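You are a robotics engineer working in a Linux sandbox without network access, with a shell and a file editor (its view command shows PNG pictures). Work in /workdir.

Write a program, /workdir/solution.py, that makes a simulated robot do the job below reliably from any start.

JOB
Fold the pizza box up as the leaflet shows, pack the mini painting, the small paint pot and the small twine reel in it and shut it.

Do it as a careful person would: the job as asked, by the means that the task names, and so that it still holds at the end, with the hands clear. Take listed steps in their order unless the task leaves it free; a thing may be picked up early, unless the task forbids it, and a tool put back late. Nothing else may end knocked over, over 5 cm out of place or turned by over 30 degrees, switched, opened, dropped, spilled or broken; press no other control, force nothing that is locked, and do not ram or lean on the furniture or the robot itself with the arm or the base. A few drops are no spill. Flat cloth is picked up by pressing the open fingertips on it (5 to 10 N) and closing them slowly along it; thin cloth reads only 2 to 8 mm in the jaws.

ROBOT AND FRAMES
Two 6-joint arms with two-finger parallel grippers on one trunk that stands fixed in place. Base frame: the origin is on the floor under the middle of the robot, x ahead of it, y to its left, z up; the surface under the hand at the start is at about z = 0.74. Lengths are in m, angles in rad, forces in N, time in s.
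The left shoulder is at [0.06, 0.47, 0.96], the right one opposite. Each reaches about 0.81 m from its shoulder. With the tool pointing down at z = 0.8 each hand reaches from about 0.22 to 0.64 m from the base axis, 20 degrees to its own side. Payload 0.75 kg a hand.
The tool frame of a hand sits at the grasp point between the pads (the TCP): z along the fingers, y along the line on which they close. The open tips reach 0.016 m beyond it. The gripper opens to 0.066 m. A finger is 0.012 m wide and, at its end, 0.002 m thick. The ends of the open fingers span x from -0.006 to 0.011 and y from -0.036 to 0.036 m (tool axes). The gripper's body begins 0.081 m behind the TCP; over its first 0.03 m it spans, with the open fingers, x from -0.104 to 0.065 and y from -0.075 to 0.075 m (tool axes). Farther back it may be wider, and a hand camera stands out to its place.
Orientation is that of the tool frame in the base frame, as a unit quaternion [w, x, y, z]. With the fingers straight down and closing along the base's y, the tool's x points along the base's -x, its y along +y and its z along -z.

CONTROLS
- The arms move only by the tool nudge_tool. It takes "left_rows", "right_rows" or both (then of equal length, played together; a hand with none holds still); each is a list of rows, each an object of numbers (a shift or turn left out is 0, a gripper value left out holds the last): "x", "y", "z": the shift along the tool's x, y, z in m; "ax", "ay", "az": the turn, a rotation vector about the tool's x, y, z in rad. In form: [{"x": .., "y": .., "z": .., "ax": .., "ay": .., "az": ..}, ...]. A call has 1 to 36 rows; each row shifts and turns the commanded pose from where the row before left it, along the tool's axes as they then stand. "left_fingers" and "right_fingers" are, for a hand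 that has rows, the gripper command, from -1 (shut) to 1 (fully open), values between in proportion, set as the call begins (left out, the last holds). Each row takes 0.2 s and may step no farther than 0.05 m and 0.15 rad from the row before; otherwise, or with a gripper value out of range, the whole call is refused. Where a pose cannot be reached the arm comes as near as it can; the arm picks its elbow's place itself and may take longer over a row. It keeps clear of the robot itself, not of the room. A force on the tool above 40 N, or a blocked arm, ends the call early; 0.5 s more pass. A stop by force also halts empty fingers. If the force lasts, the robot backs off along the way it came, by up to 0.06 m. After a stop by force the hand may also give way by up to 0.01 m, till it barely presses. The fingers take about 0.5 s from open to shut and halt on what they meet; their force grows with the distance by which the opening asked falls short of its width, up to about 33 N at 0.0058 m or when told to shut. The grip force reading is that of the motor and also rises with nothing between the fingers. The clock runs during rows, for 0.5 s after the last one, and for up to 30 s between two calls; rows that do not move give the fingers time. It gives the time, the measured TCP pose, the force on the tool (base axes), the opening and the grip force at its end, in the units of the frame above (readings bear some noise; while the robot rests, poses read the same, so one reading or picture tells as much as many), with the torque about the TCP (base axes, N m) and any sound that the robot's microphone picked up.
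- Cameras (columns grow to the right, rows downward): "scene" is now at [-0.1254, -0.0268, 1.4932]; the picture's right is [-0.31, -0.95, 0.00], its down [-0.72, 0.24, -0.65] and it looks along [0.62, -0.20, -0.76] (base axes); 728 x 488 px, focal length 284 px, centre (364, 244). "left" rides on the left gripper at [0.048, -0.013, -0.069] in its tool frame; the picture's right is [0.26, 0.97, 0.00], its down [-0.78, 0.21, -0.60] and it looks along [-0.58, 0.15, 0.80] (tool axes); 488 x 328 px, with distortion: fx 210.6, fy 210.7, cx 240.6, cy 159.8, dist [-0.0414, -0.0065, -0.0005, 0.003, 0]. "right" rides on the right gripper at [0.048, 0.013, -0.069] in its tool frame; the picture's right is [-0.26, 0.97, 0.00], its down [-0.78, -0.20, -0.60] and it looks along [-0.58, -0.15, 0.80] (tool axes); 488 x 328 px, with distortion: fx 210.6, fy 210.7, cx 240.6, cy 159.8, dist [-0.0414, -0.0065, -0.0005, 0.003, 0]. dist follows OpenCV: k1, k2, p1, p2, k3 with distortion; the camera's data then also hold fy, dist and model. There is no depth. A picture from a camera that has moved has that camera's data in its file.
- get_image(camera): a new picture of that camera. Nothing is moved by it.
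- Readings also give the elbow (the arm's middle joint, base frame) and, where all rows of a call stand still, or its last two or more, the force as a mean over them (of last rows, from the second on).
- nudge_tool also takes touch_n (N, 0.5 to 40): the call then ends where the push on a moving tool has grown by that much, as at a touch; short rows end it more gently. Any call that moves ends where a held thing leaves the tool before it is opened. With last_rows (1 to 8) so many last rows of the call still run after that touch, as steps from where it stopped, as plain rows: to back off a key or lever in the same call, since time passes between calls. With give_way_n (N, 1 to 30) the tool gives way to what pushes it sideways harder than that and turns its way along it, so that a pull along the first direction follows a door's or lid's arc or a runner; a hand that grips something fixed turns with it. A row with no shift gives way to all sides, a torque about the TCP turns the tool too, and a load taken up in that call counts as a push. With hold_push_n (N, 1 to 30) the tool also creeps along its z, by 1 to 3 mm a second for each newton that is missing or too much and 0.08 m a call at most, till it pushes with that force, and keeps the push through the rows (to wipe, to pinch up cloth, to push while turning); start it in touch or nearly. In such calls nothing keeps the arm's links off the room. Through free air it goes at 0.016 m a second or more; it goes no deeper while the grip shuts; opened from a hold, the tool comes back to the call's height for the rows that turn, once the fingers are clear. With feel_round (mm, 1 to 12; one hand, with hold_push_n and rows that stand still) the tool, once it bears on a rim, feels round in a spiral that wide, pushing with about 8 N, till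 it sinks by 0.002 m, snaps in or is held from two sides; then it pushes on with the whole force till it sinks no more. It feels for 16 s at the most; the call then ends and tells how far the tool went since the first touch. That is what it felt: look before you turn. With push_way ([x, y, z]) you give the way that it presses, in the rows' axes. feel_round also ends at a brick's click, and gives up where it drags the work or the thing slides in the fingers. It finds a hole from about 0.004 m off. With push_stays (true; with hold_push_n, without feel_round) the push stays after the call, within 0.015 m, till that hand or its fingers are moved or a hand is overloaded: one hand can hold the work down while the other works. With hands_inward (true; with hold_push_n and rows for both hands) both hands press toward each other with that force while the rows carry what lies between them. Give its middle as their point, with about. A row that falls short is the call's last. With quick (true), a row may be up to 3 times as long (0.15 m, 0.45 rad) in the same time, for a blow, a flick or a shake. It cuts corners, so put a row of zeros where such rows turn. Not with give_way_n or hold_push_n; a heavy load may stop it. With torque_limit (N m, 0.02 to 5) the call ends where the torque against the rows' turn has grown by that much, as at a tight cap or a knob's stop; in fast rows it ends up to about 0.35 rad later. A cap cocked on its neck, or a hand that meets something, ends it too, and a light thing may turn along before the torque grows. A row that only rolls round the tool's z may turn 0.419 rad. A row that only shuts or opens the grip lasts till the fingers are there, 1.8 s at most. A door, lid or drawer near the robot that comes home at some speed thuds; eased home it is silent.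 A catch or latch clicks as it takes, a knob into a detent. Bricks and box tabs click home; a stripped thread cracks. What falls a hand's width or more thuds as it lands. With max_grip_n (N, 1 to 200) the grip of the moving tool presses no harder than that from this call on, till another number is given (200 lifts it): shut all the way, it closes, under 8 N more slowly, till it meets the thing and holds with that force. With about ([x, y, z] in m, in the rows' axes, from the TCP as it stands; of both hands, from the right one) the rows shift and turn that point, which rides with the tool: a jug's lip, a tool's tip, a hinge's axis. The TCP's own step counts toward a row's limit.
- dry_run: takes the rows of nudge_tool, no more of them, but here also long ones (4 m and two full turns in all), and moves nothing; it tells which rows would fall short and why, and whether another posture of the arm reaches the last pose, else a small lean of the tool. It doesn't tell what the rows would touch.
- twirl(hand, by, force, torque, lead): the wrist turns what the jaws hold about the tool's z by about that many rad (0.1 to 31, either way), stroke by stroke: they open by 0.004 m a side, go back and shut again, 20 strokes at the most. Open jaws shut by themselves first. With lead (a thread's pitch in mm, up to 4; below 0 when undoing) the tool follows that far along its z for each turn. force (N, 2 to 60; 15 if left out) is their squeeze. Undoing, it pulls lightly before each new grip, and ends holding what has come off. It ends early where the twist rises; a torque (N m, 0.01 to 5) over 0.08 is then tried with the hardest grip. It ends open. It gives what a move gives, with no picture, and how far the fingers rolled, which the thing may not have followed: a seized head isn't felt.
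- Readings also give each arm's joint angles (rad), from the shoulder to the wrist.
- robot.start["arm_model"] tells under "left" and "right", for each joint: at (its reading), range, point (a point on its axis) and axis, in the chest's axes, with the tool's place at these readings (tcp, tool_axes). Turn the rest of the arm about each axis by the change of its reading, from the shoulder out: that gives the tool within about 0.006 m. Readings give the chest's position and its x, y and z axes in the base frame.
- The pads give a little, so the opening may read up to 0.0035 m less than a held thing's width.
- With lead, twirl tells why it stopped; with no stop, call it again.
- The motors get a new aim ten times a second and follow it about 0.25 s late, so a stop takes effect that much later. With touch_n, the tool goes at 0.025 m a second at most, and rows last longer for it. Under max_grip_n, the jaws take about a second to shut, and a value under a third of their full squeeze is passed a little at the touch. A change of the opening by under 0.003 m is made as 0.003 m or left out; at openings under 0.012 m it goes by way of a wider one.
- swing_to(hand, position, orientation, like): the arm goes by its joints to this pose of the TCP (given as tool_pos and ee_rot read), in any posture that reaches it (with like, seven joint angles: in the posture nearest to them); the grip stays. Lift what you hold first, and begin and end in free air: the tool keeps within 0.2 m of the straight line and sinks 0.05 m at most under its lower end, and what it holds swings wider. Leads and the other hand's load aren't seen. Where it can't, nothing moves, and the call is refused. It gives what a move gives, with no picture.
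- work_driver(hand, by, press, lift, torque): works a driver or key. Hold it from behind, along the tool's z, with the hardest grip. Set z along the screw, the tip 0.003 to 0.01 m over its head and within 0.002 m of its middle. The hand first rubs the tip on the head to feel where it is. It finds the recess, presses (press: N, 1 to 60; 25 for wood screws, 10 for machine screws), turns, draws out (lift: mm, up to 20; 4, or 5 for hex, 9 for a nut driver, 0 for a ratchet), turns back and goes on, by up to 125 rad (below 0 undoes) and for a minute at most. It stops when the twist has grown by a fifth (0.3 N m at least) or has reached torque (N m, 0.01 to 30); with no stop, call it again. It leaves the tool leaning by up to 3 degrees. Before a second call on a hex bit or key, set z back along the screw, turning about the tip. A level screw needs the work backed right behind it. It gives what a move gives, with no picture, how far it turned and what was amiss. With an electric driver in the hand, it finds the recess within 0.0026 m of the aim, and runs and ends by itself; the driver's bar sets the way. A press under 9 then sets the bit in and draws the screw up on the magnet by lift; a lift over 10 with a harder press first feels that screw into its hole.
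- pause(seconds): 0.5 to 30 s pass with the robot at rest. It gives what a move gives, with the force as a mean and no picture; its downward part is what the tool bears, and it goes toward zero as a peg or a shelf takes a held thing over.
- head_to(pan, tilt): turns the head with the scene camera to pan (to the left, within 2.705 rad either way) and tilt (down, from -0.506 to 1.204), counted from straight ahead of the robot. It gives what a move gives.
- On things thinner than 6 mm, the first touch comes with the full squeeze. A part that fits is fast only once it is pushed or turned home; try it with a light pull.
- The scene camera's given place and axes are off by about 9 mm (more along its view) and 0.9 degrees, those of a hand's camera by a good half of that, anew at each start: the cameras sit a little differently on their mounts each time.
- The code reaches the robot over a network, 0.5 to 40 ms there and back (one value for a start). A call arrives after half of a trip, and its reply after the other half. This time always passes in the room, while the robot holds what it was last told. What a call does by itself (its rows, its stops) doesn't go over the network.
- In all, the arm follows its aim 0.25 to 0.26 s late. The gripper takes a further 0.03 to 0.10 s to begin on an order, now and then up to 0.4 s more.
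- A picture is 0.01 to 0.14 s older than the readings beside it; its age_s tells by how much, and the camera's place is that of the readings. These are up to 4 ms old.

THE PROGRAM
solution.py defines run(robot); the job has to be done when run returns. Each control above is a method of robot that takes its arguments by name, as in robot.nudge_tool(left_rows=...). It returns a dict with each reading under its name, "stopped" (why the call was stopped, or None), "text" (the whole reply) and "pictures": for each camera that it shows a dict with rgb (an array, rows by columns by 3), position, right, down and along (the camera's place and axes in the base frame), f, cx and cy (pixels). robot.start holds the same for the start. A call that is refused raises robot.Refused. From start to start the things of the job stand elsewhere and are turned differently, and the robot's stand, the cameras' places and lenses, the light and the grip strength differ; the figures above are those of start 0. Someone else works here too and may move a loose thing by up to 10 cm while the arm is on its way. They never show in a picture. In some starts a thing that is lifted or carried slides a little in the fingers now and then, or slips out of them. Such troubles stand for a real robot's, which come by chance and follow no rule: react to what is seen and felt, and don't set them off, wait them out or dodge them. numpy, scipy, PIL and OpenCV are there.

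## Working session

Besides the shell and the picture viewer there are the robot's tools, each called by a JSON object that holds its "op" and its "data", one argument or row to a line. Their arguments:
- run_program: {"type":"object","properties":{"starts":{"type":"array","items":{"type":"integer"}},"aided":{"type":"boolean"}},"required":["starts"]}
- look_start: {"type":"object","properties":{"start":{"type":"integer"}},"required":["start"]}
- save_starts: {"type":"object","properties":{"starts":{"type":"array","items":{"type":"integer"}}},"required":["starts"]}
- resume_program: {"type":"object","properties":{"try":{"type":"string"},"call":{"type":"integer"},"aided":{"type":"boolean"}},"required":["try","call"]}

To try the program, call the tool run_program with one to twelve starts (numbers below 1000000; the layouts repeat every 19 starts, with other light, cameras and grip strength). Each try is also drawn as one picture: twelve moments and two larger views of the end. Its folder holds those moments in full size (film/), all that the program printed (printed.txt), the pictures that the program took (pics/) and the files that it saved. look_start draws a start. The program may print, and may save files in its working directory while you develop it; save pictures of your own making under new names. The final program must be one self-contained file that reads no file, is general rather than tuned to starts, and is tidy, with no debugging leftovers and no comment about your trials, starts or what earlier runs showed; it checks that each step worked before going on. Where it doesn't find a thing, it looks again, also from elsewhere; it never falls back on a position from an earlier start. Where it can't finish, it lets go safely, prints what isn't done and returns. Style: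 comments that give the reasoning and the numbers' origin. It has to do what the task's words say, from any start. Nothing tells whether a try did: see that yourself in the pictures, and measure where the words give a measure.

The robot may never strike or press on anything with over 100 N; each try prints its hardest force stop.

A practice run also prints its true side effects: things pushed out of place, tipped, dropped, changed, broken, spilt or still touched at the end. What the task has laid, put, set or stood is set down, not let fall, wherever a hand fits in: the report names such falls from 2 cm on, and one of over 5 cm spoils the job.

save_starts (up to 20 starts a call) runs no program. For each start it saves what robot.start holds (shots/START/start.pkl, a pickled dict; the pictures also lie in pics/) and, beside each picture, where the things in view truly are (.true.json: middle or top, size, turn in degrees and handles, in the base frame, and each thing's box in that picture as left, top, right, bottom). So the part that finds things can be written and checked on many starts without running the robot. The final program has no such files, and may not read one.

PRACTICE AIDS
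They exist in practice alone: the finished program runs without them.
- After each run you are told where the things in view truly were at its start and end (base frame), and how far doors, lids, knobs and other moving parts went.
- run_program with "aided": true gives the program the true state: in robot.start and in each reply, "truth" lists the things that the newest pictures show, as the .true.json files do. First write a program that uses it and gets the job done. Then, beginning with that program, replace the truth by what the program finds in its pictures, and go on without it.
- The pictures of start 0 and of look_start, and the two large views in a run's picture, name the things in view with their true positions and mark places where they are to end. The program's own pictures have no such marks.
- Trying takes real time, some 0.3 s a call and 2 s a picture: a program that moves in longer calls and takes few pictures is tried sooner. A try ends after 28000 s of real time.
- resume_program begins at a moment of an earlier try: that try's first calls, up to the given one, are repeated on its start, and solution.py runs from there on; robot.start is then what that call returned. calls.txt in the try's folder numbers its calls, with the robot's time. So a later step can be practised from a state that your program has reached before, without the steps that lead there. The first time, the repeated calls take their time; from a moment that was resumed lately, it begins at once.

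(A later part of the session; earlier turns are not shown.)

```bash
cd /workdir && ls && wc -l src/*.py harness.py && cat src/a_base.py
```

```text
__pycache__
bl.py
bl2.py
core.py
dev.py
harness.py
mk.py
mont.py
old
ops.py
pics
ra.py
rig.py
rl.py
runs
shots
solution.py
src
start0
t1.py
t10.py
t11.py
t12.py
t13.py
t2.py
t3.py
t4.py
t5.py
t6.py
t7.py
t8.py
t9.py
tg.py
tk.py
tmp
tr.py
  233 src/a_base.py
  267 src/b_arm.py
  374 src/c_box.py
   86 src/d_room.py
  333 src/e_job.py
  401 src/f_fold.py
  131 harness.py
 1825 total
import contextlib
import itertools

import cv2
import numpy as np
from scipy.ndimage import map_coordinates
from scipy.spatial.transform import Rotation

MM = 0.001
TABLE = 0.74                    # height of the table top (given)
CARD = 0.003                    # thickness of the card
HANDS = ("left", "right")
UP = np.array([0.0, 0.0, 1.0])


class Stuck(Exception):
    """A step could not be done; the message says which."""


class Stopped(Exception):
    """A move ended early on force."""


# ---------------------------------------------------------------- geometry

def unit(v):
    v = np.asarray(v, float)
    return v / (np.linalg.norm(v, axis=-1, keepdims=True) + 1e-12)


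def rot(v):
    """Rotation matrix of a rotation vector."""
    return cv2.Rodrigues(np.array(v, float))[0]


def rotvec(R):
    return Rotation.from_matrix(R).as_rotvec()


def turn_in_plane(a, i, j):
    """Rotation matrices, one for each angle in a, that turn axis i toward axis j."""
    R = np.zeros(np.shape(a) + (3, 3))
    R[..., 3 - i - j, 3 - i - j] = 1
    R[..., i, i] = R[..., j, j] = np.cos(a)
    R[..., j, i] = np.sin(a)
    R[..., i, j] = -np.sin(a)
    return R


def rot_z(a):
    return turn_in_plane(a, 0, 1)


def rot_y(a):
    return turn_in_plane(a, 2, 0)


def wrap(a):
    return (a + np.pi) % (2 * np.pi) - np.pi


def sind(a):
    return np.sin(np.radians(a))


def cosd(a):
    return np.cos(np.radians(a))


def tool_axes(along, closing):
    """Orientation of a tool whose fingers point `along` and close on `closing`."""
    z = unit(along)
    y = unit(closing - z * np.dot(closing, z))
    return np.column_stack([np.cross(y, z), y, z])


DOWN = tool_axes(-UP, np.array([0.0, 1.0, 0.0]))


# ---------------------------------------------------------------- cameras

class Camera:
    """Pinhole camera with lens distortion; R's columns are right, down and along."""

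    def __init__(self, R, t, lens):
        self.R, self.t, self.lens = R, t, lens

    @staticmethod
    def of(picture):
        axes = np.array([picture["right"], picture["down"], picture["along"]], float).T
        u, _, vt = np.linalg.svd(axes)
        lens = (picture["f"], picture.get("fy", picture["f"]), picture["cx"], picture["cy"],
                *picture.get("dist", np.zeros(5)))
        return Camera(u @ vt, np.array(picture["position"], float), lens)

    def moved(self, x):
        """The camera shifted by x[:3] and turned by the rotation vector x[3:]."""
        return Camera(rot(x[3:]) @ self.R, self.t + x[:3], self.lens)

    def carried(self, p, R):
        """The camera, given in a frame, as seen from outside that frame (p, R)."""
        return Camera(R @ self.R, p + R @ self.t, self.lens)

    def depth(self, points):
        return (points - self.t) @ self.R[:, 2]

    def project(self, points):
        fx, fy, cx, cy, k1, k2, p1, p2, k3 = self.lens
        q = (np.asarray(points, float) - self.t) @ self.R
        z = np.maximum(q[..., 2], 1e-3)
        x, y = q[..., 0] / z, q[..., 1] / z
        r2 = np.minimum(x * x + y * y, 3.0)     # beyond this the lens polynomial folds back
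        g = 1 + r2 * (k1 + r2 * (k2 + r2 * k3))
        return np.stack([fx * (x * g + 2 * p1 * x * y + p2 * (r2 + 2 * x * x)) + cx,
                         fy * (y * g + 2 * p2 * x * y + p1 * (r2 + 2 * y * y)) + cy], -1)

    def rays(self, pixels):
        fx, fy, cx, cy = self.lens[:4]
        K = np.array([[fx, 0, cx], [0, fy, cy], [0, 0, 1.0]])
        pixels = np.asarray(pixels, float).reshape(-1, 1, 2)
        xy = cv2.undistortPoints(pixels, K, np.array(self.lens[4:], float))[:, 0]
        return np.column_stack([xy, np.ones(len(xy))]) @ self.R.T

    def on_level(self, pixels, z):
        """Where the pixels' rays meet the level plane at height z."""
        d = self.rays(pixels)
        return self.t + d * ((z - self.t[2]) / np.minimum(d[:, 2], -1e-3))[:, None]


def level_view(image, camera, xs, ys, z):
    """The picture resampled on the grid xs (rows) by ys (columns) at height z; NaN off the picture."""
    X, Y = np.meshgrid(xs, ys, indexing="ij")
    at = camera.project(np.stack([X, Y, np.full_like(X, z)], -1)).astype(np.float32)
    return cv2.remap(image.astype(np.float32), at[..., 0], at[..., 1], cv2.INTER_LINEAR,
                     borderMode=cv2.BORDER_CONSTANT, borderValue=(np.nan,) * 3)


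def profiles(image, at, tangent, normal, steps):
    """Image values across edges: one row an edge point, averaged over 3 px along the edge."""
    xy = at[:, None] + normal[:, None] * steps[None, :, None]
    return sum(map_coordinates(image, [xy[..., 1] + k * tangent[:, 1:], xy[..., 0] + k * tangent[:, :1]],
                               order=1, mode="nearest") for k in (-1, 0, 1)) / 3


def peaks(score, steps):
    """Place (to a fraction of a step) and height of each row's highest true peak."""
    inner = score[:, 1:-1]
    is_peak = (inner >= score[:, :-2]) & (inner >= score[:, 2:]) & (score[:, :-2] > 0) & (score[:, 2:] > 0)
    heights = np.where(is_peak, inner, 0)
    i = heights.argmax(1) + 1
    rows = np.arange(len(i))
    a, b, c = score[rows, i - 1], score[rows, i], score[rows, i + 1]
    fraction = np.clip(0.5 * (a - c) / np.minimum(a - 2 * b + c, -1e-9), -1, 1)
    return steps[i] + fraction * (steps[1] - steps[0]), heights[rows, i - 1]


def robust_fit(residuals, start, scale, steps):
    """Gauss-Newton steps with Cauchy weights. residuals(x) gives (measurements, priors)."""
    x = np.array(start, float)
    for _ in range(steps):
        r, prior = residuals(x)
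        weights = np.r_[1 / np.sqrt(1 + (r / scale) ** 2), np.ones(len(prior))]
        now = np.r_[r, prior]
        J = np.column_stack([np.concatenate(residuals(x + d)) - now for d in np.eye(len(x)) * 1e-5]) / 1e-5
        step = np.linalg.lstsq(J * weights[:, None], -now * weights, rcond=None)[0]
        x += step
        if np.abs(step).max() < 2e-5:
            break
    return x


class Shot:
    """A picture, with its colours scaled so that the bare table reads (1, 1, 1)."""

    def __init__(self, name, picture, joints=None, width=None):
        self.name, self.joints, self.width = name, joints, width
        self.given = Camera.of(picture)
        raw = np.asarray(picture["rgb"], np.float32)
        self.rgb = raw / self.table_colour(raw)
        smooth = cv2.GaussianBlur(self.rgb, (0, 0), 0.65)
        self.light = smooth.mean(-1)    # table 1, card 0.8 and less in shade, robot under 0.4
        self.tint = tint_of(smooth)     # card 0.15 to 0.25, table and robot 0, tray -0.08

    def table_colour(self, raw):
        # Of the bright pixels that look onto the work area, the table's are the least brown
        # ones but for the bluish tray, which is darker.
        rows, cols = np.mgrid[2:raw.shape[0]:6, 2:raw.shape[1]:6].reshape(2, -1)
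        spots = self.given.on_level(np.column_stack([cols, rows]), TABLE)
        seen = raw[rows, cols]
        near = (spots[:, 0] > 0.15) & (spots[:, 0] < 0.75) & (np.abs(spots[:, 1] + 0.1) < 0.6)
        seen = seen[near] if near.sum() > 100 else seen
        seen = seen[seen.mean(1) > 0.7 * np.percentile(seen.mean(1), 90)]
        brown = np.log((seen[:, 0] + 1) / (seen[:, 2] + 1))
        return np.median(seen[brown < np.percentile(brown, 10) + 0.12], 0) + 1

    def shows(self, pixels, margin=4):
        rows, cols = self.light.shape
        return ((pixels > margin) & (pixels < np.array([cols, rows]) - 1 - margin)).all(-1)


def tint_of(rgb):
    """How much redder than blue a colour is, whatever the light on it."""
    return (rgb[..., 0] - rgb[..., 2]) / (rgb[..., 0] + rgb[..., 2] + 0.1)


def best_match(votes, xs, ys, shapes):
    """Slides each of shapes {turn: square array} over a top view. Best (x, y, turn) and its score."""
    best = (None, -np.inf)
    for turn, shape in shapes.items():
        score = cv2.filter2D(votes.astype(np.float32), -1, shape.astype(np.float32),
                             borderType=cv2.BORDER_CONSTANT) / shape[shape > 0].sum()
        i, j = np.unravel_index(score.argmax(), score.shape)
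        if score[i, j] > best[1]:
            best = (np.array([xs[i], ys[j], turn]), float(score[i, j]))
    return best


def drawn(polygons, cell, half):
    """The polygons (m, about the middle) filled in on a square top view of 2 half + 1 cells."""
    shape = np.zeros((2 * half + 1,) * 2, np.uint8)
    for corners in polygons:
        corners = np.round((corners[:, 1::-1] / cell + half) * 16).astype(np.int32)
        cv2.fillPoly(shape, [corners], 1, shift=4)
    return shape


def disc(cells):
    return cv2.getStructuringElement(cv2.MORPH_ELLIPSE, (2 * cells + 1,) * 2)


def ringed(shape, cells):
    """1 on the shape and -1 on a ring round it."""
    return 2.0 * shape - cv2.dilate(shape, disc(cells))
```

```bash
cd /workdir && cat src/b_arm.py
```

```text
# ---------------------------------------------------------------- the arms

# Link lengths and joint ranges, read off robot.start["arm_model"] with all joints turned to 0.
UPPER_ARM = np.array([0.0595, 0.0, 0.3])
FOREARM = 0.3
WRIST_TO_TCP = 0.1997
JOINT_LOW = np.array([-3.054, -1.815, 0.035, -3.054, -1.832, -3.054])
JOINT_HIGH = np.array([3.054, 1.221, 3.106, 3.054, 2.199, 3.054])
STIFFNESS = np.array([50.0, 290.0, 240.0, 78.0, 45.0, 15.0])   # N m/rad, from pressing on the table
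OPEN = 0.066                    # widest opening (given)
TIP = np.array([0.0027, 0.0, 0.017])    # middle of the fingertips in the tool frame

# The three straight edges of a finger's outline in its hand's picture (tool frame, y counted
# from the finger's pad), triangulated from pictures at several openings: the outer edge, the tip
# and the inner edge.
FINGER_EDGES = np.array([[[14.88, 17.51, -20.0], [7.54, 2.41, 15.86]],
                         [[7.54, 0.10, 15.86], [-2.18, 0.10, 15.89]],
                         [[-2.18, 0.10, 15.89], [-14.98, 3.60, -20.0]]]) * MM


def finger_outline(width):
    """Points on both fingers' outlines, their edges' directions and the fingers' sides."""
    points, directions, sides = [], [], []
    for side in (1, -1):
        mirror = np.array([1, side, 1])
        for (a, b), n in zip(FINGER_EDGES, (10, 6, 10)):
            for s in np.linspace(0.15, 0.85, n):
                points.append((a + (b - a) * s) * mirror + [0, side * width / 2, 0])
                directions.append(unit(b - a) * mirror)
                sides.append(side)
    return np.array(points), np.array(directions), np.array(sides)


class Arm:
    """Kinematics of one arm, with the errors of its readings once they have been measured.

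    Joints are counted waist, shoulder, elbow, forearm roll, wrist pitch, tool roll, all
    right-handed (the left arm's readings count its rolls the other way round)."""

    def __init__(self, name, start):
        self.name = name
        self.sign = 1 if name == "right" else -1
        self.shoulder = np.array([0.06, -0.47 * self.sign, 0.96])
        self.offsets = np.zeros(6)      # true joint angles less their readings, where it works now
        self.usual_offsets = np.zeros(6)    # the same on average
        self.mount = np.zeros(6)        # the camera's true place on the hand less the given one
        self.read(start)
        p, R = self.forward(self.joints)
        seen = Camera.of(start["pictures"][name])
        self.given_camera = Camera(R.T @ seen.R, R.T @ (seen.t - p), seen.lens)
        self.aim = self.joints.copy()   # the joint angles last commanded
        self.goal = self.joints.copy()  # the true joint angles last asked for
        self.heading = np.zeros(6)      # the way each joint last turned
        self.lost = False               # after a stop the command is known only roughly

    def read(self, reply):
        j = reply[self.name + "_joint angles"]
        s = self.sign
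        self.joints = np.array([s * j[0], j[1], j[3], s * j[4], j[5], s * j[6]])
        # The position is read five times finer than the joints' rounding gives it: use that.
        missing = np.array(reply[self.name + "_tool_pos"]) - self.forward(self.joints)[0]
        self.joints[:3] += np.linalg.lstsq(self.jacobian(self.joints)[:, :3], missing, rcond=0.05)[0]
        self.width = reply[self.name + "_width"]
        self.squeeze = reply[self.name + "_grip_force"]
        self.force = np.linalg.norm(reply[self.name + "_contact_force"])

    def links(self, q):
        """The turns of upper arm, forearm and hand, and the elbow and wrist; q may be an array of postures."""
        upper = rot_z(q[..., 0]) @ rot_y(q[..., 1])
        fore = upper @ rot_y(q[..., 2]) @ rot_z(q[..., 3])
        elbow = self.shoulder + upper @ UPPER_ARM
        return upper, fore, fore @ rot_y(q[..., 4]) @ rot_z(q[..., 5]), elbow, elbow + fore[..., 2] * FOREARM

    def forward(self, q):
        _, _, hand, _, wrist = self.links(q)
        return wrist + hand[..., 2] * WRIST_TO_TCP, hand

    def frames(self, q):
        """The tool's pose, and the joints' axes with a point on each."""
        upper, fore, hand, elbow, wrist = self.links(q)
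        axes = np.array([UP, upper[:, 1], upper[:, 1], fore[:, 2], fore[:, 1], hand[:, 2]])
        pivots = np.array([self.shoulder, self.shoulder, elbow, wrist, wrist, wrist])
        return wrist + hand[:, 2] * WRIST_TO_TCP, hand, axes, pivots

    def hull(self, q, width):
        """Points on the hand's outside in one or more postures."""
        p, R = self.forward(q)
        return p[..., None, :] + hand_hull(width) @ np.swapaxes(R, -1, -2)

    def jacobian(self, q, point=np.zeros(3)):
        p, R, axes, pivots = self.frames(q)
        return np.cross(axes, p + R @ point - pivots).T

    def inverse(self, p, R):
        """True joint angles (elbow up, wrist bent down) for a tool pose, or for arrays of them.

        Out of reach the elbow comes out bent backward, the more the farther: see ease."""
        w = p - R[..., 2] * WRIST_TO_TCP - self.shoulder
        a, b = np.linalg.norm(UPPER_ARM), FOREARM
        cosine = ((w * w).sum(-1) - a * a - b * b) / (2 * a * b)
        bend = np.arccos(np.clip(cosine, -1, 1)) - np.maximum(cosine - 1, 0)
        crank = np.arctan2(UPPER_ARM[0], UPPER_ARM[2])
        waist = np.arctan2(w[..., 1], w[..., 0])
        shoulder = (np.arctan2(np.hypot(w[..., 0], w[..., 1]), w[..., 2])
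                    - np.arctan2(b * np.sin(bend), a + b * np.cos(bend)) - crank)
        elbow = bend + crank
        M = np.swapaxes(rot_z(waist) @ rot_y(shoulder + elbow), -1, -2) @ R
        return np.stack([waist, shoulder, elbow, np.arctan2(M[..., 1, 2], M[..., 0, 2]),
                         np.arccos(np.clip(M[..., 2, 2], -1, 1)),
                         np.arctan2(M[..., 2, 1], -M[..., 2, 0])], -1)

    def ease(self, q):
        """How far (rad) postures are from the joints' stops, a straight elbow and a straight wrist."""
        q = q - self.offsets
        return np.minimum(np.minimum(q - JOINT_LOW, JOINT_HIGH - q).min(-1),
                          np.minimum(q[..., 2] - 0.45, q[..., 4] - 0.2))

    def reach(self, p, R):
        """The posture for a pose that the arm is really to take."""
        q = self.inverse(p, R)
        if self.ease(q) < -0.2:
            raise Stuck("the %s arm does not reach" % self.name)
        return q

    def pose(self):
        """Where the tool truly is."""
        return self.forward(self.joints + self.offsets)

    def camera(self, q):
        return self.given_camera.moved(self.mount).carried(*self.forward(q))

    def correct(self, offsets):
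        self.goal = self.goal + offsets - self.offsets
        self.offsets = offsets

    def lag(self, q, heading):
        """By how much the command has to lead the joints, as measured over a few hundred moves.

        Friction holds each joint back by a fixed angle; shoulder and elbow also sag and rub
        more the more weight they carry."""
        p, _, _, pivots = self.frames(q)
        out = np.hypot(*(np.array([pivots[2], pivots[3], p]) - self.shoulder)[:, :2].T)
        load = out @ [6.9, 7.8, 3.4]    # N m at the shoulder, from the links' weights
        sag = np.array([0, -0.0028 * load, -0.0053, 0, -0.001, 0])
        rub = np.array([0.0024, 0.0055 + 0.0012 * load, 0.0072, 0.0033, 0.0037, 0.003])
        return sag + rub * heading

    def pressing(self, p, R, point, force, before, most=32):
        """The posture that puts the tool's `point` at p, and the strain that pushes with force.

        The force reading includes the joints' friction, up to 25 N of it, and a call ends at
        40 N. So a hand that bears on something gets only half of its lead for friction, on the
        way from the posture `before`, and the push is cut to what keeps the reading at `most` N."""
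        q = self.reach(p - R @ point, R)
        J = self.jacobian(q, point)
        lead = (self.lag(q, self.new_heading(q - before)) - self.lag(q, 0)) / 2
        read = np.linalg.solve(np.vstack([J, self.frames(q)[2].T]).T, STIFFNESS * lead)[:3]
        shares = np.linspace(1, 0.3, 36)
        fits = np.linalg.norm(shares[:, None] * force + read, axis=1) <= most
        force = force * (shares[fits.argmax()] if fits.any() else shares[-1])
        return q, J.T @ force / STIFFNESS - lead

    def new_heading(self, turn):
        return np.where(np.abs(turn) > 0.0008, np.sign(turn), self.heading)


def finger(side, width):
    """The inner edge of one fingertip, in the tool frame."""
    return TIP + [0, side * width / 2, 0]


def hand_hull(width):
    """Points on the hand's outside (tool frame), from its given size and from side pictures."""
    points = []
    for z, x0, x1, thick in ((16, -2, 8, 2.4), (-2, -9, 11, 10), (-20, -15, 15, 17.5), (-45, -20, 34, 24),
                             (-75, -20, 34, 24)):
        points += [(x, s * (width / MM / 2 + t), z) for x in (x0, x1) for s in (1, -1) for t in (0, thick)]
    points += itertools.product((-22, 22), (-75, -35, 35, 75), (-81, -111))     # rail
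    points += itertools.product((-104, -65), (-25, 25), (-81, -135))            # housing at its back
    points += itertools.product((40, 65), (-25, 25), (-58, -85))                # camera
    points += itertools.product((-32, 32), (-32, 32), (-150, -190, -230))       # wrist
    return np.array(points) * MM


def between(start, end, step=0.02, turn=0.1):
    """Poses along a straight move, at most `step` m and `turn` rad apart, without the first."""
    (p0, R0), (p1, R1) = start, end
    way = rotvec(R1 @ R0.T)
    n = int(max(1, np.ceil(np.linalg.norm(p1 - p0) / step), np.ceil(np.linalg.norm(way) / turn)))
    return [(p0 + (p1 - p0) * i / n, rot(way * i / n) @ R0) for i in range(1, n + 1)]


class Hands:
    """Moves the true tools, by turning wished poses into rows for nudge_tool."""

    def __init__(self, robot):
        self.robot = robot
        self.arms = {name: Arm(name, robot.start) for name in HANDS}
        self.heard = ""

    def note(self, reply):
        for arm in self.arms.values():
            arm.read(reply)
        self.heard += reply["text"]
        return reply

    def shot(self, name):
        picture = self.robot.get_image(camera=name)["pictures"][name]
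        arm = self.arms.get(name)
        return Shot(name, picture, arm.joints.copy(), arm.width) if arm else Shot(name, picture)

    def swing(self, arm, p, R):
        """The one move to an absolute pose: afterwards the commanded pose is known exactly."""
        x, y, z, w = Rotation.from_matrix(R).as_quat()
        q = arm.inverse(p, R)
        like = [arm.sign * q[0], q[1], 0.0, q[2], arm.sign * q[3], q[4], arm.sign * q[5]]
        self.note(self.robot.swing_to(hand=arm.name, position=p.tolist(), orientation=[w, x, y, z],
                                      like=[float(a) for a in like]))
        arm.aim, arm.goal, arm.lost = q, arm.joints + arm.offsets, False

    def rows(self, arm, postures):
        """Rows that take the true joints through the postures, each a q or a (q, strain)."""
        p0, R0 = arm.forward(arm.aim)
        rows = []
        for q in postures:
            q, strain = q if isinstance(q, tuple) else (q, np.zeros(6))
            arm.heading = arm.new_heading(q - arm.goal)
            arm.goal = q
            arm.aim = q + strain - arm.offsets + arm.lag(q, arm.heading)
            for p, R in between((p0, R0), arm.forward(arm.aim), 0.048, 0.145):
                values = np.r_[R0.T @ (p - p0), rotvec(R0.T @ R)]
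                rows.append(dict(zip(("x", "y", "z", "ax", "ay", "az"), values.tolist())))
                p0, R0 = p, R
        return rows

    def play(self, arm, postures, width=None, **options):
        """Takes an arm through true postures; width is an opening set at the start.

        Raises Stopped at a stop on force, and returns False where a held thing left the jaws."""
        rows = self.rows(arm, postures)
        if width is not None:
            options[arm.name + "_fingers"] = float(np.clip(2 * width / OPEN - 1, -1, 1))
        for first in range(0, len(rows), 36):
            reply = self.note(self.robot.nudge_tool(**{arm.name + "_rows": rows[first:first + 36]}, **options))
            # What a row falls short by is dropped from the command, and a stop resets both hands'.
            arm.lost |= "out of reach" in reply["text"]
            if reply["stopped"]:
                for each in self.arms.values():
                    each.aim, each.goal = each.joints.copy(), each.joints + each.offsets
                    each.heading, each.lost = np.zeros(6), True
                if "left the tool" in reply["stopped"]:
                    return False
                raise Stopped(reply["stopped"])
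        return True

    def move(self, arm, poses, width=None, step=0.012, turn=0.1, **options):
        """Straight moves through poses (p, R), `step` m and `turn` rad a row."""
        path = [arm.forward(arm.goal)]
        for pose in poses:
            path += between(path[-1], pose, step, turn)
        return self.play(arm, [arm.reach(*pose) for pose in path[1:]], width, **options)

    def grip(self, arm, width, **options):
        """Sets the opening and gives the fingers the second that they may need."""
        return self.play(arm, [arm.goal] * 3, width, **options)
```

```bash
cd /workdir && cat src/c_box.py
```

```text
# ---------------------------------------------------------------- the box

def _panels():
    """The blank's panels in mm, measured on hand-camera pictures of the flat blank.

    The box's frame lies on the table under the middle of the bottom: v (its y) points to the
    front wall, u (its x) to the side that is far from the robot. Each entry: parent, two points
    of the crease (walking from the first to the second, the panel lies to the left), outline."""
    def whole(half):
        return half + [(-u, v) for u, v in reversed(half)]

    panels = {
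        "bottom": (None, None, whole([(91.6, 96.5), (91.6, -96.5)])),
        "front": ("bottom", ((-90, 96.5), (90, 96.5)), whole([(92.7, 144.7), (92.7, 96.5)])),
        "top": ("front", ((-90, 144.7), (90, 144.7)), whole([(88.7, 151.0), (88.9, 144.7)])),
        "inner": ("top", ((-90, 151.0), (90, 151.0)),
                  whole([(34.5, 198.3), (34.5, 201.2), (67.5, 201.2), (67.5, 198.3), (86.2, 198.3),
                         (88.7, 151.0)])),
        "back": ("bottom", ((90, -96.5), (-90, -96.5)), whole([(92.0, -96.5), (92.0, -144.4)])),
        "lid": ("back", ((90, -144.4), (-90, -144.4)), whole([(87.0, -144.4), (87.0, -327.4)])),
        "flap": ("lid", ((90, -327.4), (-90, -327.4)), whole([(82.5, -327.4), (70.6, -367.6)])),
    }
    far = {
        "side": ("bottom", ((91.6, 90), (91.6, -90)),
                 [(91.6, 93.2), (139.6, 93.2), (139.6, -93.2), (91.6, -93.2)]),
        "front ear": ("side", ((90, 93.2), (140, 93.2)),
                      [(94.8, 93.2), (94.8, 153.7), (128, 153.7), (137.8, 134.5), (137.8, 93.2)]),
        "back ear": ("side", ((140, -93.2), (90, -93.2)),
                     [(137.7, -93.2), (137.7, -128.6), (127.8, -148.2), (94.8, -148.2), (94.8, -93.2)]),
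        "wing": ("lid", ((87, -150), (87, -320)),
                 [(87, -150.4), (98.4, -154.5), (111, -166.5), (120, -180), (127, -194.4), (127, -305.3),
                  (87, -321.4)]),
    }
    for name, (parent, crease, outline) in far.items():
        for end, s in (("far ", 1), ("near ", -1)):
            panels[end + name] = (end + parent if parent in far else parent,
                                  [(s * u, v) for u, v in crease][::s],
                                  [(s * u, v) for u, v in outline][::s])
    return panels


def _flat(points, z=0.0):
    """Points of the flat blank (mm) in m, z counted from the middle of the card."""
    return np.column_stack([np.array(points, float) * MM, np.full(len(points), z)])


PANELS = _panels()
NAMES = list(PANELS)
OUTLINES = [_flat(outline) for _, _, outline in PANELS.values()]
HINGES = [(NAMES.index(parent), _flat(crease)) for parent, crease, _ in list(PANELS.values())[1:]]

# Which panel lies where on the flat blank (0 for none, else its number and 1), in 0.3 mm cells.
MAP_CELL, MAP_HALF = 0.0003, 1240
PANEL_MAP = np.max([drawn([outline], MAP_CELL, MAP_HALF) * np.uint8(k + 1)
                    for k, outline in enumerate(OUTLINES)], axis=0)


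def panel_at(u, v):
    i, j = (np.clip(x / MAP_CELL + MAP_HALF + 0.5, 0, 2 * MAP_HALF).astype(int) for x in (u, v))
    return PANEL_MAP[i, j].astype(int) - 1


def _samples(lines):
    """Points 5 mm apart on lines (panel, start, end): the points, 1 mm steps along, their panels."""
    found = [(a + unit(b - a) * s, unit(b - a) * MM, k) for k, a, b in lines
             for s in np.arange(0.003, np.linalg.norm(b - a) - 0.002, 0.005)]
    return tuple(np.array(column) for column in zip(*found))


EDGES = _samples((k, a + UP * z, b + UP * z) for k, outline in enumerate(OUTLINES)
                 for a, b in zip(outline, np.roll(outline, -1, 0)) for z in (CARD / 2, -CARD / 2))
# The front's crease is broken by the slots, and the roll's two creases blur into one.
CREASES = _samples((k, a + (b - a) * 0.08 + UP * CARD / 2, b + (a - b) * 0.08 + UP * CARD / 2)
                   for k, (_, (a, b)) in enumerate(HINGES, 1) if NAMES[k] not in ("front", "top", "inner"))


class Box:
    """The blank at a place (x, y, turn) with its creases at given angles (degrees, 0 for flat)."""

    def __init__(self, place, angles=None):
        self.place = np.array(place, float)
        self.angles = np.zeros(len(NAMES)) if angles is None else angles
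        self.R, self.origin = rot_z(place[2]), np.array([place[0], place[1], TABLE])
        turns, shifts = [self.R], [self.origin + UP * CARD / 2]
        for angle, (parent, (a, b)) in zip(self.angles[1:], HINGES):
            turns.append(turns[parent] @ rot(unit(b - a) * np.radians(angle)) if angle else turns[parent])
            shifts.append(shifts[parent] + (turns[parent] - turns[-1]) @ a)
        self.turns, self.shifts = np.array(turns), np.array(shifts)

    def __getitem__(self, name):
        return self.angles[NAMES.index(name)]

    def bent(self, angles):
        new = self.angles.copy()
        new[[NAMES.index(name) for name in angles]] = list(angles.values())
        return Box(self.place, new)

    def points(self, flat, panels):
        """Points of the flat blank, on the given panels, in the base frame."""
        return (self.turns[panels] @ flat[:, :, None])[:, :, 0] + self.shifts[panels]

    def cloud(self):
        """Points all over the card, about 2 cm apart."""
        u, v = np.mgrid[-0.14:0.141:0.02, -0.36:0.21:0.02].reshape(2, -1)
        on = panel_at(u, v) >= 0
        return self.points(np.vstack([EDGES[0][::4], np.column_stack([u, v, 0 * u])[on]]),
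                           np.r_[EDGES[2][::4], panel_at(u, v)[on]])

    def cast(self, eye, rays):
        """The panel that each ray meets first (-1 for none), and after how many ray lengths."""
        start = ((eye - self.shifts)[:, None] @ self.turns).astype(np.float32)
        way = (rays @ self.turns).astype(np.float32) + np.float32(1e-9)
        nearest = np.full(way.shape[:2], np.inf, np.float32)
        for z in (-CARD / 2, 0.0, CARD / 2):
            s = (z - start[..., 2]) / way[..., 2]
            met = panel_at(start[..., 0] + s * way[..., 0], start[..., 1] + s * way[..., 1])
            hit = (met == np.arange(len(NAMES))[:, None]) & (s > 0)
            nearest = np.where(hit, np.minimum(nearest, s), nearest)
        return np.where(np.isfinite(nearest).any(0), nearest.argmin(0), -1), nearest.min(0)


def carried_by(names):
    """Which panels move when the named creases do."""
    moving = np.isin(NAMES, list(names))
    for k, (parent, _) in enumerate(HINGES, 1):
        moving[k] |= moving[parent]
    return moving


# ---------------------------------------------------------------- seeing the box

ALL_PANELS = np.ones(len(NAMES), bool)
CARD_TINT = 0.08            # halfway between the table's and the card's


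def find_box(shot, camera, states, turns, reach):
    """Rough place of the box within `reach` m, by matching its outline on a top view; also the fit.

    states are boxes at the place expected, folded in each way that it may be."""
    cell, half, box = 0.004, 115, states[0]
    steps = np.arange(-reach - 0.4, reach + 0.4, cell)
    xs, ys = box.place[0] + steps, box.place[1] + steps
    view = level_view(shot.rgb, camera, xs, ys, TABLE + CARD)
    light, tint = view.mean(-1), tint_of(view)
    card = (light > 0.2) & (tint > CARD_TINT) & (tint < 0.33) & (view[..., 1] < 0.94 * view[..., 0])
    votes = card.astype(float) - ((light > 0.5) & (tint < 0.05))        # dark or unseen cells abstain
    corners = np.vstack(OUTLINES), np.repeat(np.arange(len(NAMES)), [len(each) for each in OUTLINES])
    shapes = {}
    for turn in box.place[2] + np.radians(turns):
        bands = []
        for state in states:
            points = Box([*box.place[:2], turn], state.angles).points(*corners)
            shadow = camera.on_level(camera.project(points), TABLE + CARD) - box.origin
            shape = drawn([shadow[corners[1] == k] for k in range(len(NAMES))], cell, half)
            bands.append(ringed(shape, 3) - cv2.erode(shape, disc(3)))
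        shapes[turn] = np.where(np.ptp(bands, axis=0) == 0, bands[0], 0)    # only what all states share
    place, fit = best_match(votes, xs, ys, shapes)
    return Box(place, box.angles), fit


def edge_frames(camera, points, ahead):
    """Pixels of edge points, with each edge's direction and normal in the picture."""
    at = camera.project(points)
    tangent = unit(camera.project(ahead) - at)
    return at, tangent, np.column_stack([tangent[:, 1], -tangent[:, 0]])


class Matches:
    """The box's edges as found in a shot, within `reach` px of where the camera should see them."""

    def __init__(self, shot, camera, box, reach, panels=ALL_PANELS):
        parts = [self.borders(shot, camera, box, reach, panels)]
        if shot.name != "scene" and reach <= 8:         # creases are faint: trust them only when close
            parts.append(self.creases(shot, camera, box, reach, panels))
        flat, owners, pixels, normals, heights, stakes = (np.concatenate(part) for part in zip(*parts))
        found = heights > 0.06
        self.flat, self.owners = flat[found], owners[found]
        self.pixels, self.normals = pixels[found], normals[found]
        self.stakes, self.missed = stakes[found], stakes[~found].sum()  # what it counts if an edge is not there

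    @staticmethod
    def in_view(shot, camera, box, samples, panels):
        flat, step, owners = (column[panels[samples[2]]] for column in samples)
        points = box.points(flat, owners)
        seen = shot.shows(camera.project(points)) & (camera.depth(points) > 0.03)
        return flat[seen], owners[seen], points[seen], box.points(flat + step, owners)[seen]

    def borders(self, shot, camera, box, reach, panels):
        flat, owners, points, ahead = self.in_view(shot, camera, box, EDGES, panels)
        # An edge is a border where a ray 0.5 mm to one side meets its panel, and rays 0.5 mm and
        # 3 px to the other side go on for at least 6 mm.
        rays = points - camera.t
        far = np.linalg.norm(rays, axis=1)
        aside = unit(np.cross(ahead - points, rays))
        (met_a, far_a), (met_b, far_b) = (box.cast(camera.t, rays + aside * s) for s in (0.0005, -0.0005))
        past = 1 + 0.006 / far
        out_a = (met_b == owners) & (far_a > past) & (met_a != owners)
        use = np.flatnonzero(out_a | (met_a == owners) & (far_b > past) & (met_b != owners))
        outside = (aside * np.where(out_a, 3, -3)[:, None] * (far / camera.lens[0])[:, None])[use]
        behind, beyond = box.cast(camera.t, rays[use] + outside)
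        wide = beyond > past[use]
        use, outside, on_card = use[wide], outside[wide], behind[wide] >= 0
        at, tangent, normal = edge_frames(camera, points[use], ahead[use])
        normal *= np.sign(((camera.project(points[use] + outside) - at) * normal).sum(1))[:, None]

        steps = np.arange(-reach - 3, reach + 3.1, 0.5)
        light, tint = (profiles(image, at, tangent, normal, steps) for image in (shot.light, shot.tint))
        inner, outer = light[:, 4:-8], light[:, 8:-4]
        card_in, card_out = tint[:, :-12] > CARD_TINT, tint[:, 12:] > CARD_TINT
        # In the card's shadow the table is no lighter than the card, but still not brown.
        step = np.maximum(outer - inner, 0) + tint[:, 4:-8] - tint[:, 8:-4]
        on_table = step * (card_in & ~card_out & (light[:, 12:] > 0.35))
        shaded = 0.7 * np.abs(outer - inner) / (outer + inner + 0.2) * (card_in & card_out)
        shift, height = peaks(np.where(on_card[:, None], shaded, on_table), steps[6:-6])
        # Card before card often shows no edge, and the robot (dark and grey) may hide any.
        middle = len(steps) // 2
        hidden = ((light < 0.45) & (tint < CARD_TINT))[:, [middle - 6, middle + 6]].any(1)
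        return flat[use], owners[use], at + normal * shift[:, None], normal, height, np.where(on_card, 0.2, 1) * ~hidden

    def creases(self, shot, camera, box, reach, panels):
        flat, owners, points, ahead = self.in_view(shot, camera, box, CREASES, panels & (abs(box.angles) < 8))
        rays = points - camera.t
        use = (box.cast(camera.t, rays)[1] > 0.97) & ((rays * box.turns[owners][:, :, 2]).sum(1) < 0)
        at, tangent, normal = edge_frames(camera, points[use], ahead[use])
        steps = np.arange(-reach - 4, reach + 4.1, 0.5)
        light, tint = (profiles(image, at, tangent, normal, steps) for image in (shot.light, shot.tint))
        valley = np.minimum(light[:, :-16], light[:, 16:]) - light[:, 8:-8]
        shift, height = peaks(3 * valley * (np.minimum(tint[:, :-16], tint[:, 16:]) > CARD_TINT), steps[8:-8])
        return flat[use], owners[use], at + normal * shift[:, None], normal, height, np.zeros(len(at))

    def misfit(self, camera, box):
        return ((camera.project(box.points(self.flat, self.owners)) - self.pixels) * self.normals).sum(1)

    def tally(self, camera, box, within=1.0):
        """How many edge points are where they should be, and how many are not."""
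        good = np.abs(self.misfit(camera, box)) < within
        return np.array([good.sum(), self.missed + self.stakes[~good].sum()])


def fit_camera_to_box(shot, camera, box, reaches):
    """The camera's pose as the box shows it, and the number of edge points that agree."""
    for reach in reaches:
        found = Matches(shot, camera, box, reach)
        spread = np.r_[[0.02] * 3, [0.1] * 3] / max(1, reach / 4)
        camera = camera.moved(robust_fit(lambda x: (found.misfit(camera.moved(x), box), x / spread),
                                         np.zeros(6), max(0.4, reach / 6), 6))
    return camera, found.tally(camera, box)[0]


def match_fingers(shot, camera, reach):
    """Finds the hand's own fingers (dark on light); camera is given in the tool frame."""
    points, directions, sides = finger_outline(shot.width)
    at, tangent, normal = edge_frames(camera, points, points + directions * MM)
    normal = -normal * sides[:, None]
    steps = np.arange(-reach - 2, reach + 2.1, 0.5)
    light = profiles(shot.light, at, tangent, normal, steps)
    shift, height = peaks((light[:, 6:-2] - light[:, 2:-6]) * (light[:, :-8] < 0.45), steps[4:-4])
    found = height > 0.12
    return points[found], (at + normal * shift[:, None])[found], normal[found]


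def fingers_in(shots, camera, reach):
    """The function that tells how far the fingers in the shots lie from where a camera sees them."""
    points, pixels, normals = map(np.concatenate, zip(*[match_fingers(s, camera, reach) for s in shots]))
    return lambda camera: ((camera.project(points) - pixels) * normals).sum(1)


# Expected errors (given: about 9 mm and 0.9 degrees for the scene camera, half of that for a
# hand's, 2 to 6 degrees for the hand), per pixel of misfit. After the survey a joint's error
# still changes by some thousandths of a radian from posture to posture.
SCENE_SPREAD = np.r_[[0.009] * 3, [0.016] * 3]
MOUNT_SPREAD = SCENE_SPREAD * 0.6
JOINT_SPREAD = np.array([0.03, 0.015, 0.015, 0.06, 0.06, 0.06])
JOINT_PLAY = np.array([0.003, 0.002, 0.002, 0.003, 0.003, 0.003])
SHARED = 0.3        # the points in a hand's picture share their errors, so they count as far fewer


def fit_mount(arm, shots):
    """Where the hand's camera sits, as the fingers in its pictures show it."""
    fits = []
    for dx, dy in ((0, 0), (5, 0), (-5, 0), (0, 5), (0, -5)):
        x = np.array([dx, dy, 0, 0, 0, 0]) * MM
        for reach in (20, 10, 5, 2):
            misfit = fingers_in(shots, arm.given_camera.moved(x), reach)
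            x = robust_fit(lambda x: (misfit(arm.given_camera.moved(x)), x / MOUNT_SPREAD),
                           x, max(0.4, reach / 6), 6)
        fits.append(((np.abs(misfit(arm.given_camera.moved(x))) < 0.7).sum(), x))
    return max(fits, key=lambda fit: fit[0])[1]


def calibrate(arms, above, camera, box, views):
    """Fits the flat blank's place, the scene camera and both arms' errors to all pictures at once.

    views holds (a hand's shot, its camera as the blank shows it). Sets the arms' errors and
    returns the scene camera's error, the box and the median misfit in px."""
    found = [(shot, Matches(shot, seen, box, 2)) for shot, seen in views]
    from_above = Matches(above, camera, box, 2)
    fingers = [fingers_in([s for s, _ in views if s.name == arm.name], arm.given_camera.moved(arm.mount), 2)
               for arm in arms.values()]

    def residuals(x):
        box, scene = Box(x[:3]), x[3:9]
        r, prior = [from_above.misfit(above.given.moved(scene), box)], [scene / SCENE_SPREAD]
        for arm, misfit, own in zip(arms.values(), fingers, x[9:].reshape(-1, 12)):
            arm.usual_offsets, arm.mount = own[:6], own[6:]
            r.append(2 * misfit(arm.given_camera.moved(arm.mount)))
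            r += [SHARED * matches.misfit(arm.camera(shot.joints + own[:6]), box)
                  for shot, matches in found if shot.name == arm.name]
            prior += [own[:6] / JOINT_SPREAD, arm.mount / MOUNT_SPREAD]
        return np.concatenate(r), np.concatenate(prior)

    x = np.concatenate([box.place, camera.t - above.given.t, rotvec(camera.R @ above.given.R.T)]
                       + [np.r_[arm.usual_offsets, arm.mount] for arm in arms.values()])
    for scale in (5, 0.6):
        x = robust_fit(residuals, x, scale, 5)
    return x[3:9], Box(x[:3]), np.median(np.abs(residuals(x)[0]))


def track(box, above, camera, guesses, arm=None, near=None):
    """The box as the scene camera's shot `above` and a hand's shot `near` show it.

    guesses lists the states {crease: angle} that the creases just worked on may be in. Returns
    the box, the arm's errors in this posture and the share of the edges that were found."""
    worked = {name for guess in guesses for name in guess}
    moving = carried_by(worked)
    states = [box] + [box.bent(guess) for guess in guesses[::max(1, len(guesses) // 5)]]
    box, _ = find_box(above, camera, states, np.arange(-24, 25, 2), 0.12)

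    def matches(box, play, reach, panels):
        # A pixel of the scene camera covers about three of a hand's.
        return [Matches(shot, seen, box, reach * k, panels) for k, (shot, seen) in zip((1, 2), views(play))]

    def views(play):
        return [(above, camera)] + ([(near, arm.camera(near.joints + arm.usual_offsets + play))] if arm else [])

    def tally(found, box, play, within):
        return sum(each.tally(seen, box, within) for each, (_, seen) in zip(found, views(play)))

    def refine(box, play, reaches, panels):
        # Folded creases give by some degrees when their neighbours are worked on; flat ones don't.
        loose = np.flatnonzero(panels & (moving | (box.angles != 0)))
        spread = np.r_[0.05, 0.05, 0.2, [0.2 if NAMES[k] in worked else 0.05 for k in loose], JOINT_PLAY]
        before = np.r_[box.place, np.radians(box.angles[loose]), np.zeros(6)]
        x = np.r_[before[:-6], play]

        def state(x):
            angles = box.angles.copy()
            angles[loose] = np.degrees(x[3:-6])
            return Box(x[:3], angles), x[-6:]

        def residuals(x):
            now, play = state(x)
            r = [weight * each.misfit(seen, now) for weight, each, (_, seen) in zip((1, 2 * SHARED), found, views(play))]
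            return np.concatenate(r), (x - before) / spread

        for reach in reaches:
            found = matches(*state(x), reach, panels)
            x = robust_fit(residuals, x, max(0.4, reach / 4), 3)
        now, play = state(x)
        return now, play, tally(found, now, play, 1.0)

    box, play, _ = refine(box, np.zeros(6), (4, 2), ~moving)
    # Seen from one side, two angles of a panel can give nearly the same outline: try up to three.
    ranked = sorted((box.bent(guess) for guess in guesses),
                    key=lambda bent: tally(matches(bent, play, 1.5, moving), bent, play, 3.0) @ [-1, 1])
    starts = []
    for bent in ranked or [box]:
        if len(starts) < 3 and all(np.abs(bent.angles - other.angles).max() > 15 for other in starts):
            starts.append(bent)
    box, play, (good, bad) = max((refine(start, play, (3, 2, 1.5), ALL_PANELS) for start in starts),
                                 key=lambda fit: fit[2] @ [1, -1])
    return box, play, good / (good + bad + 1)
```

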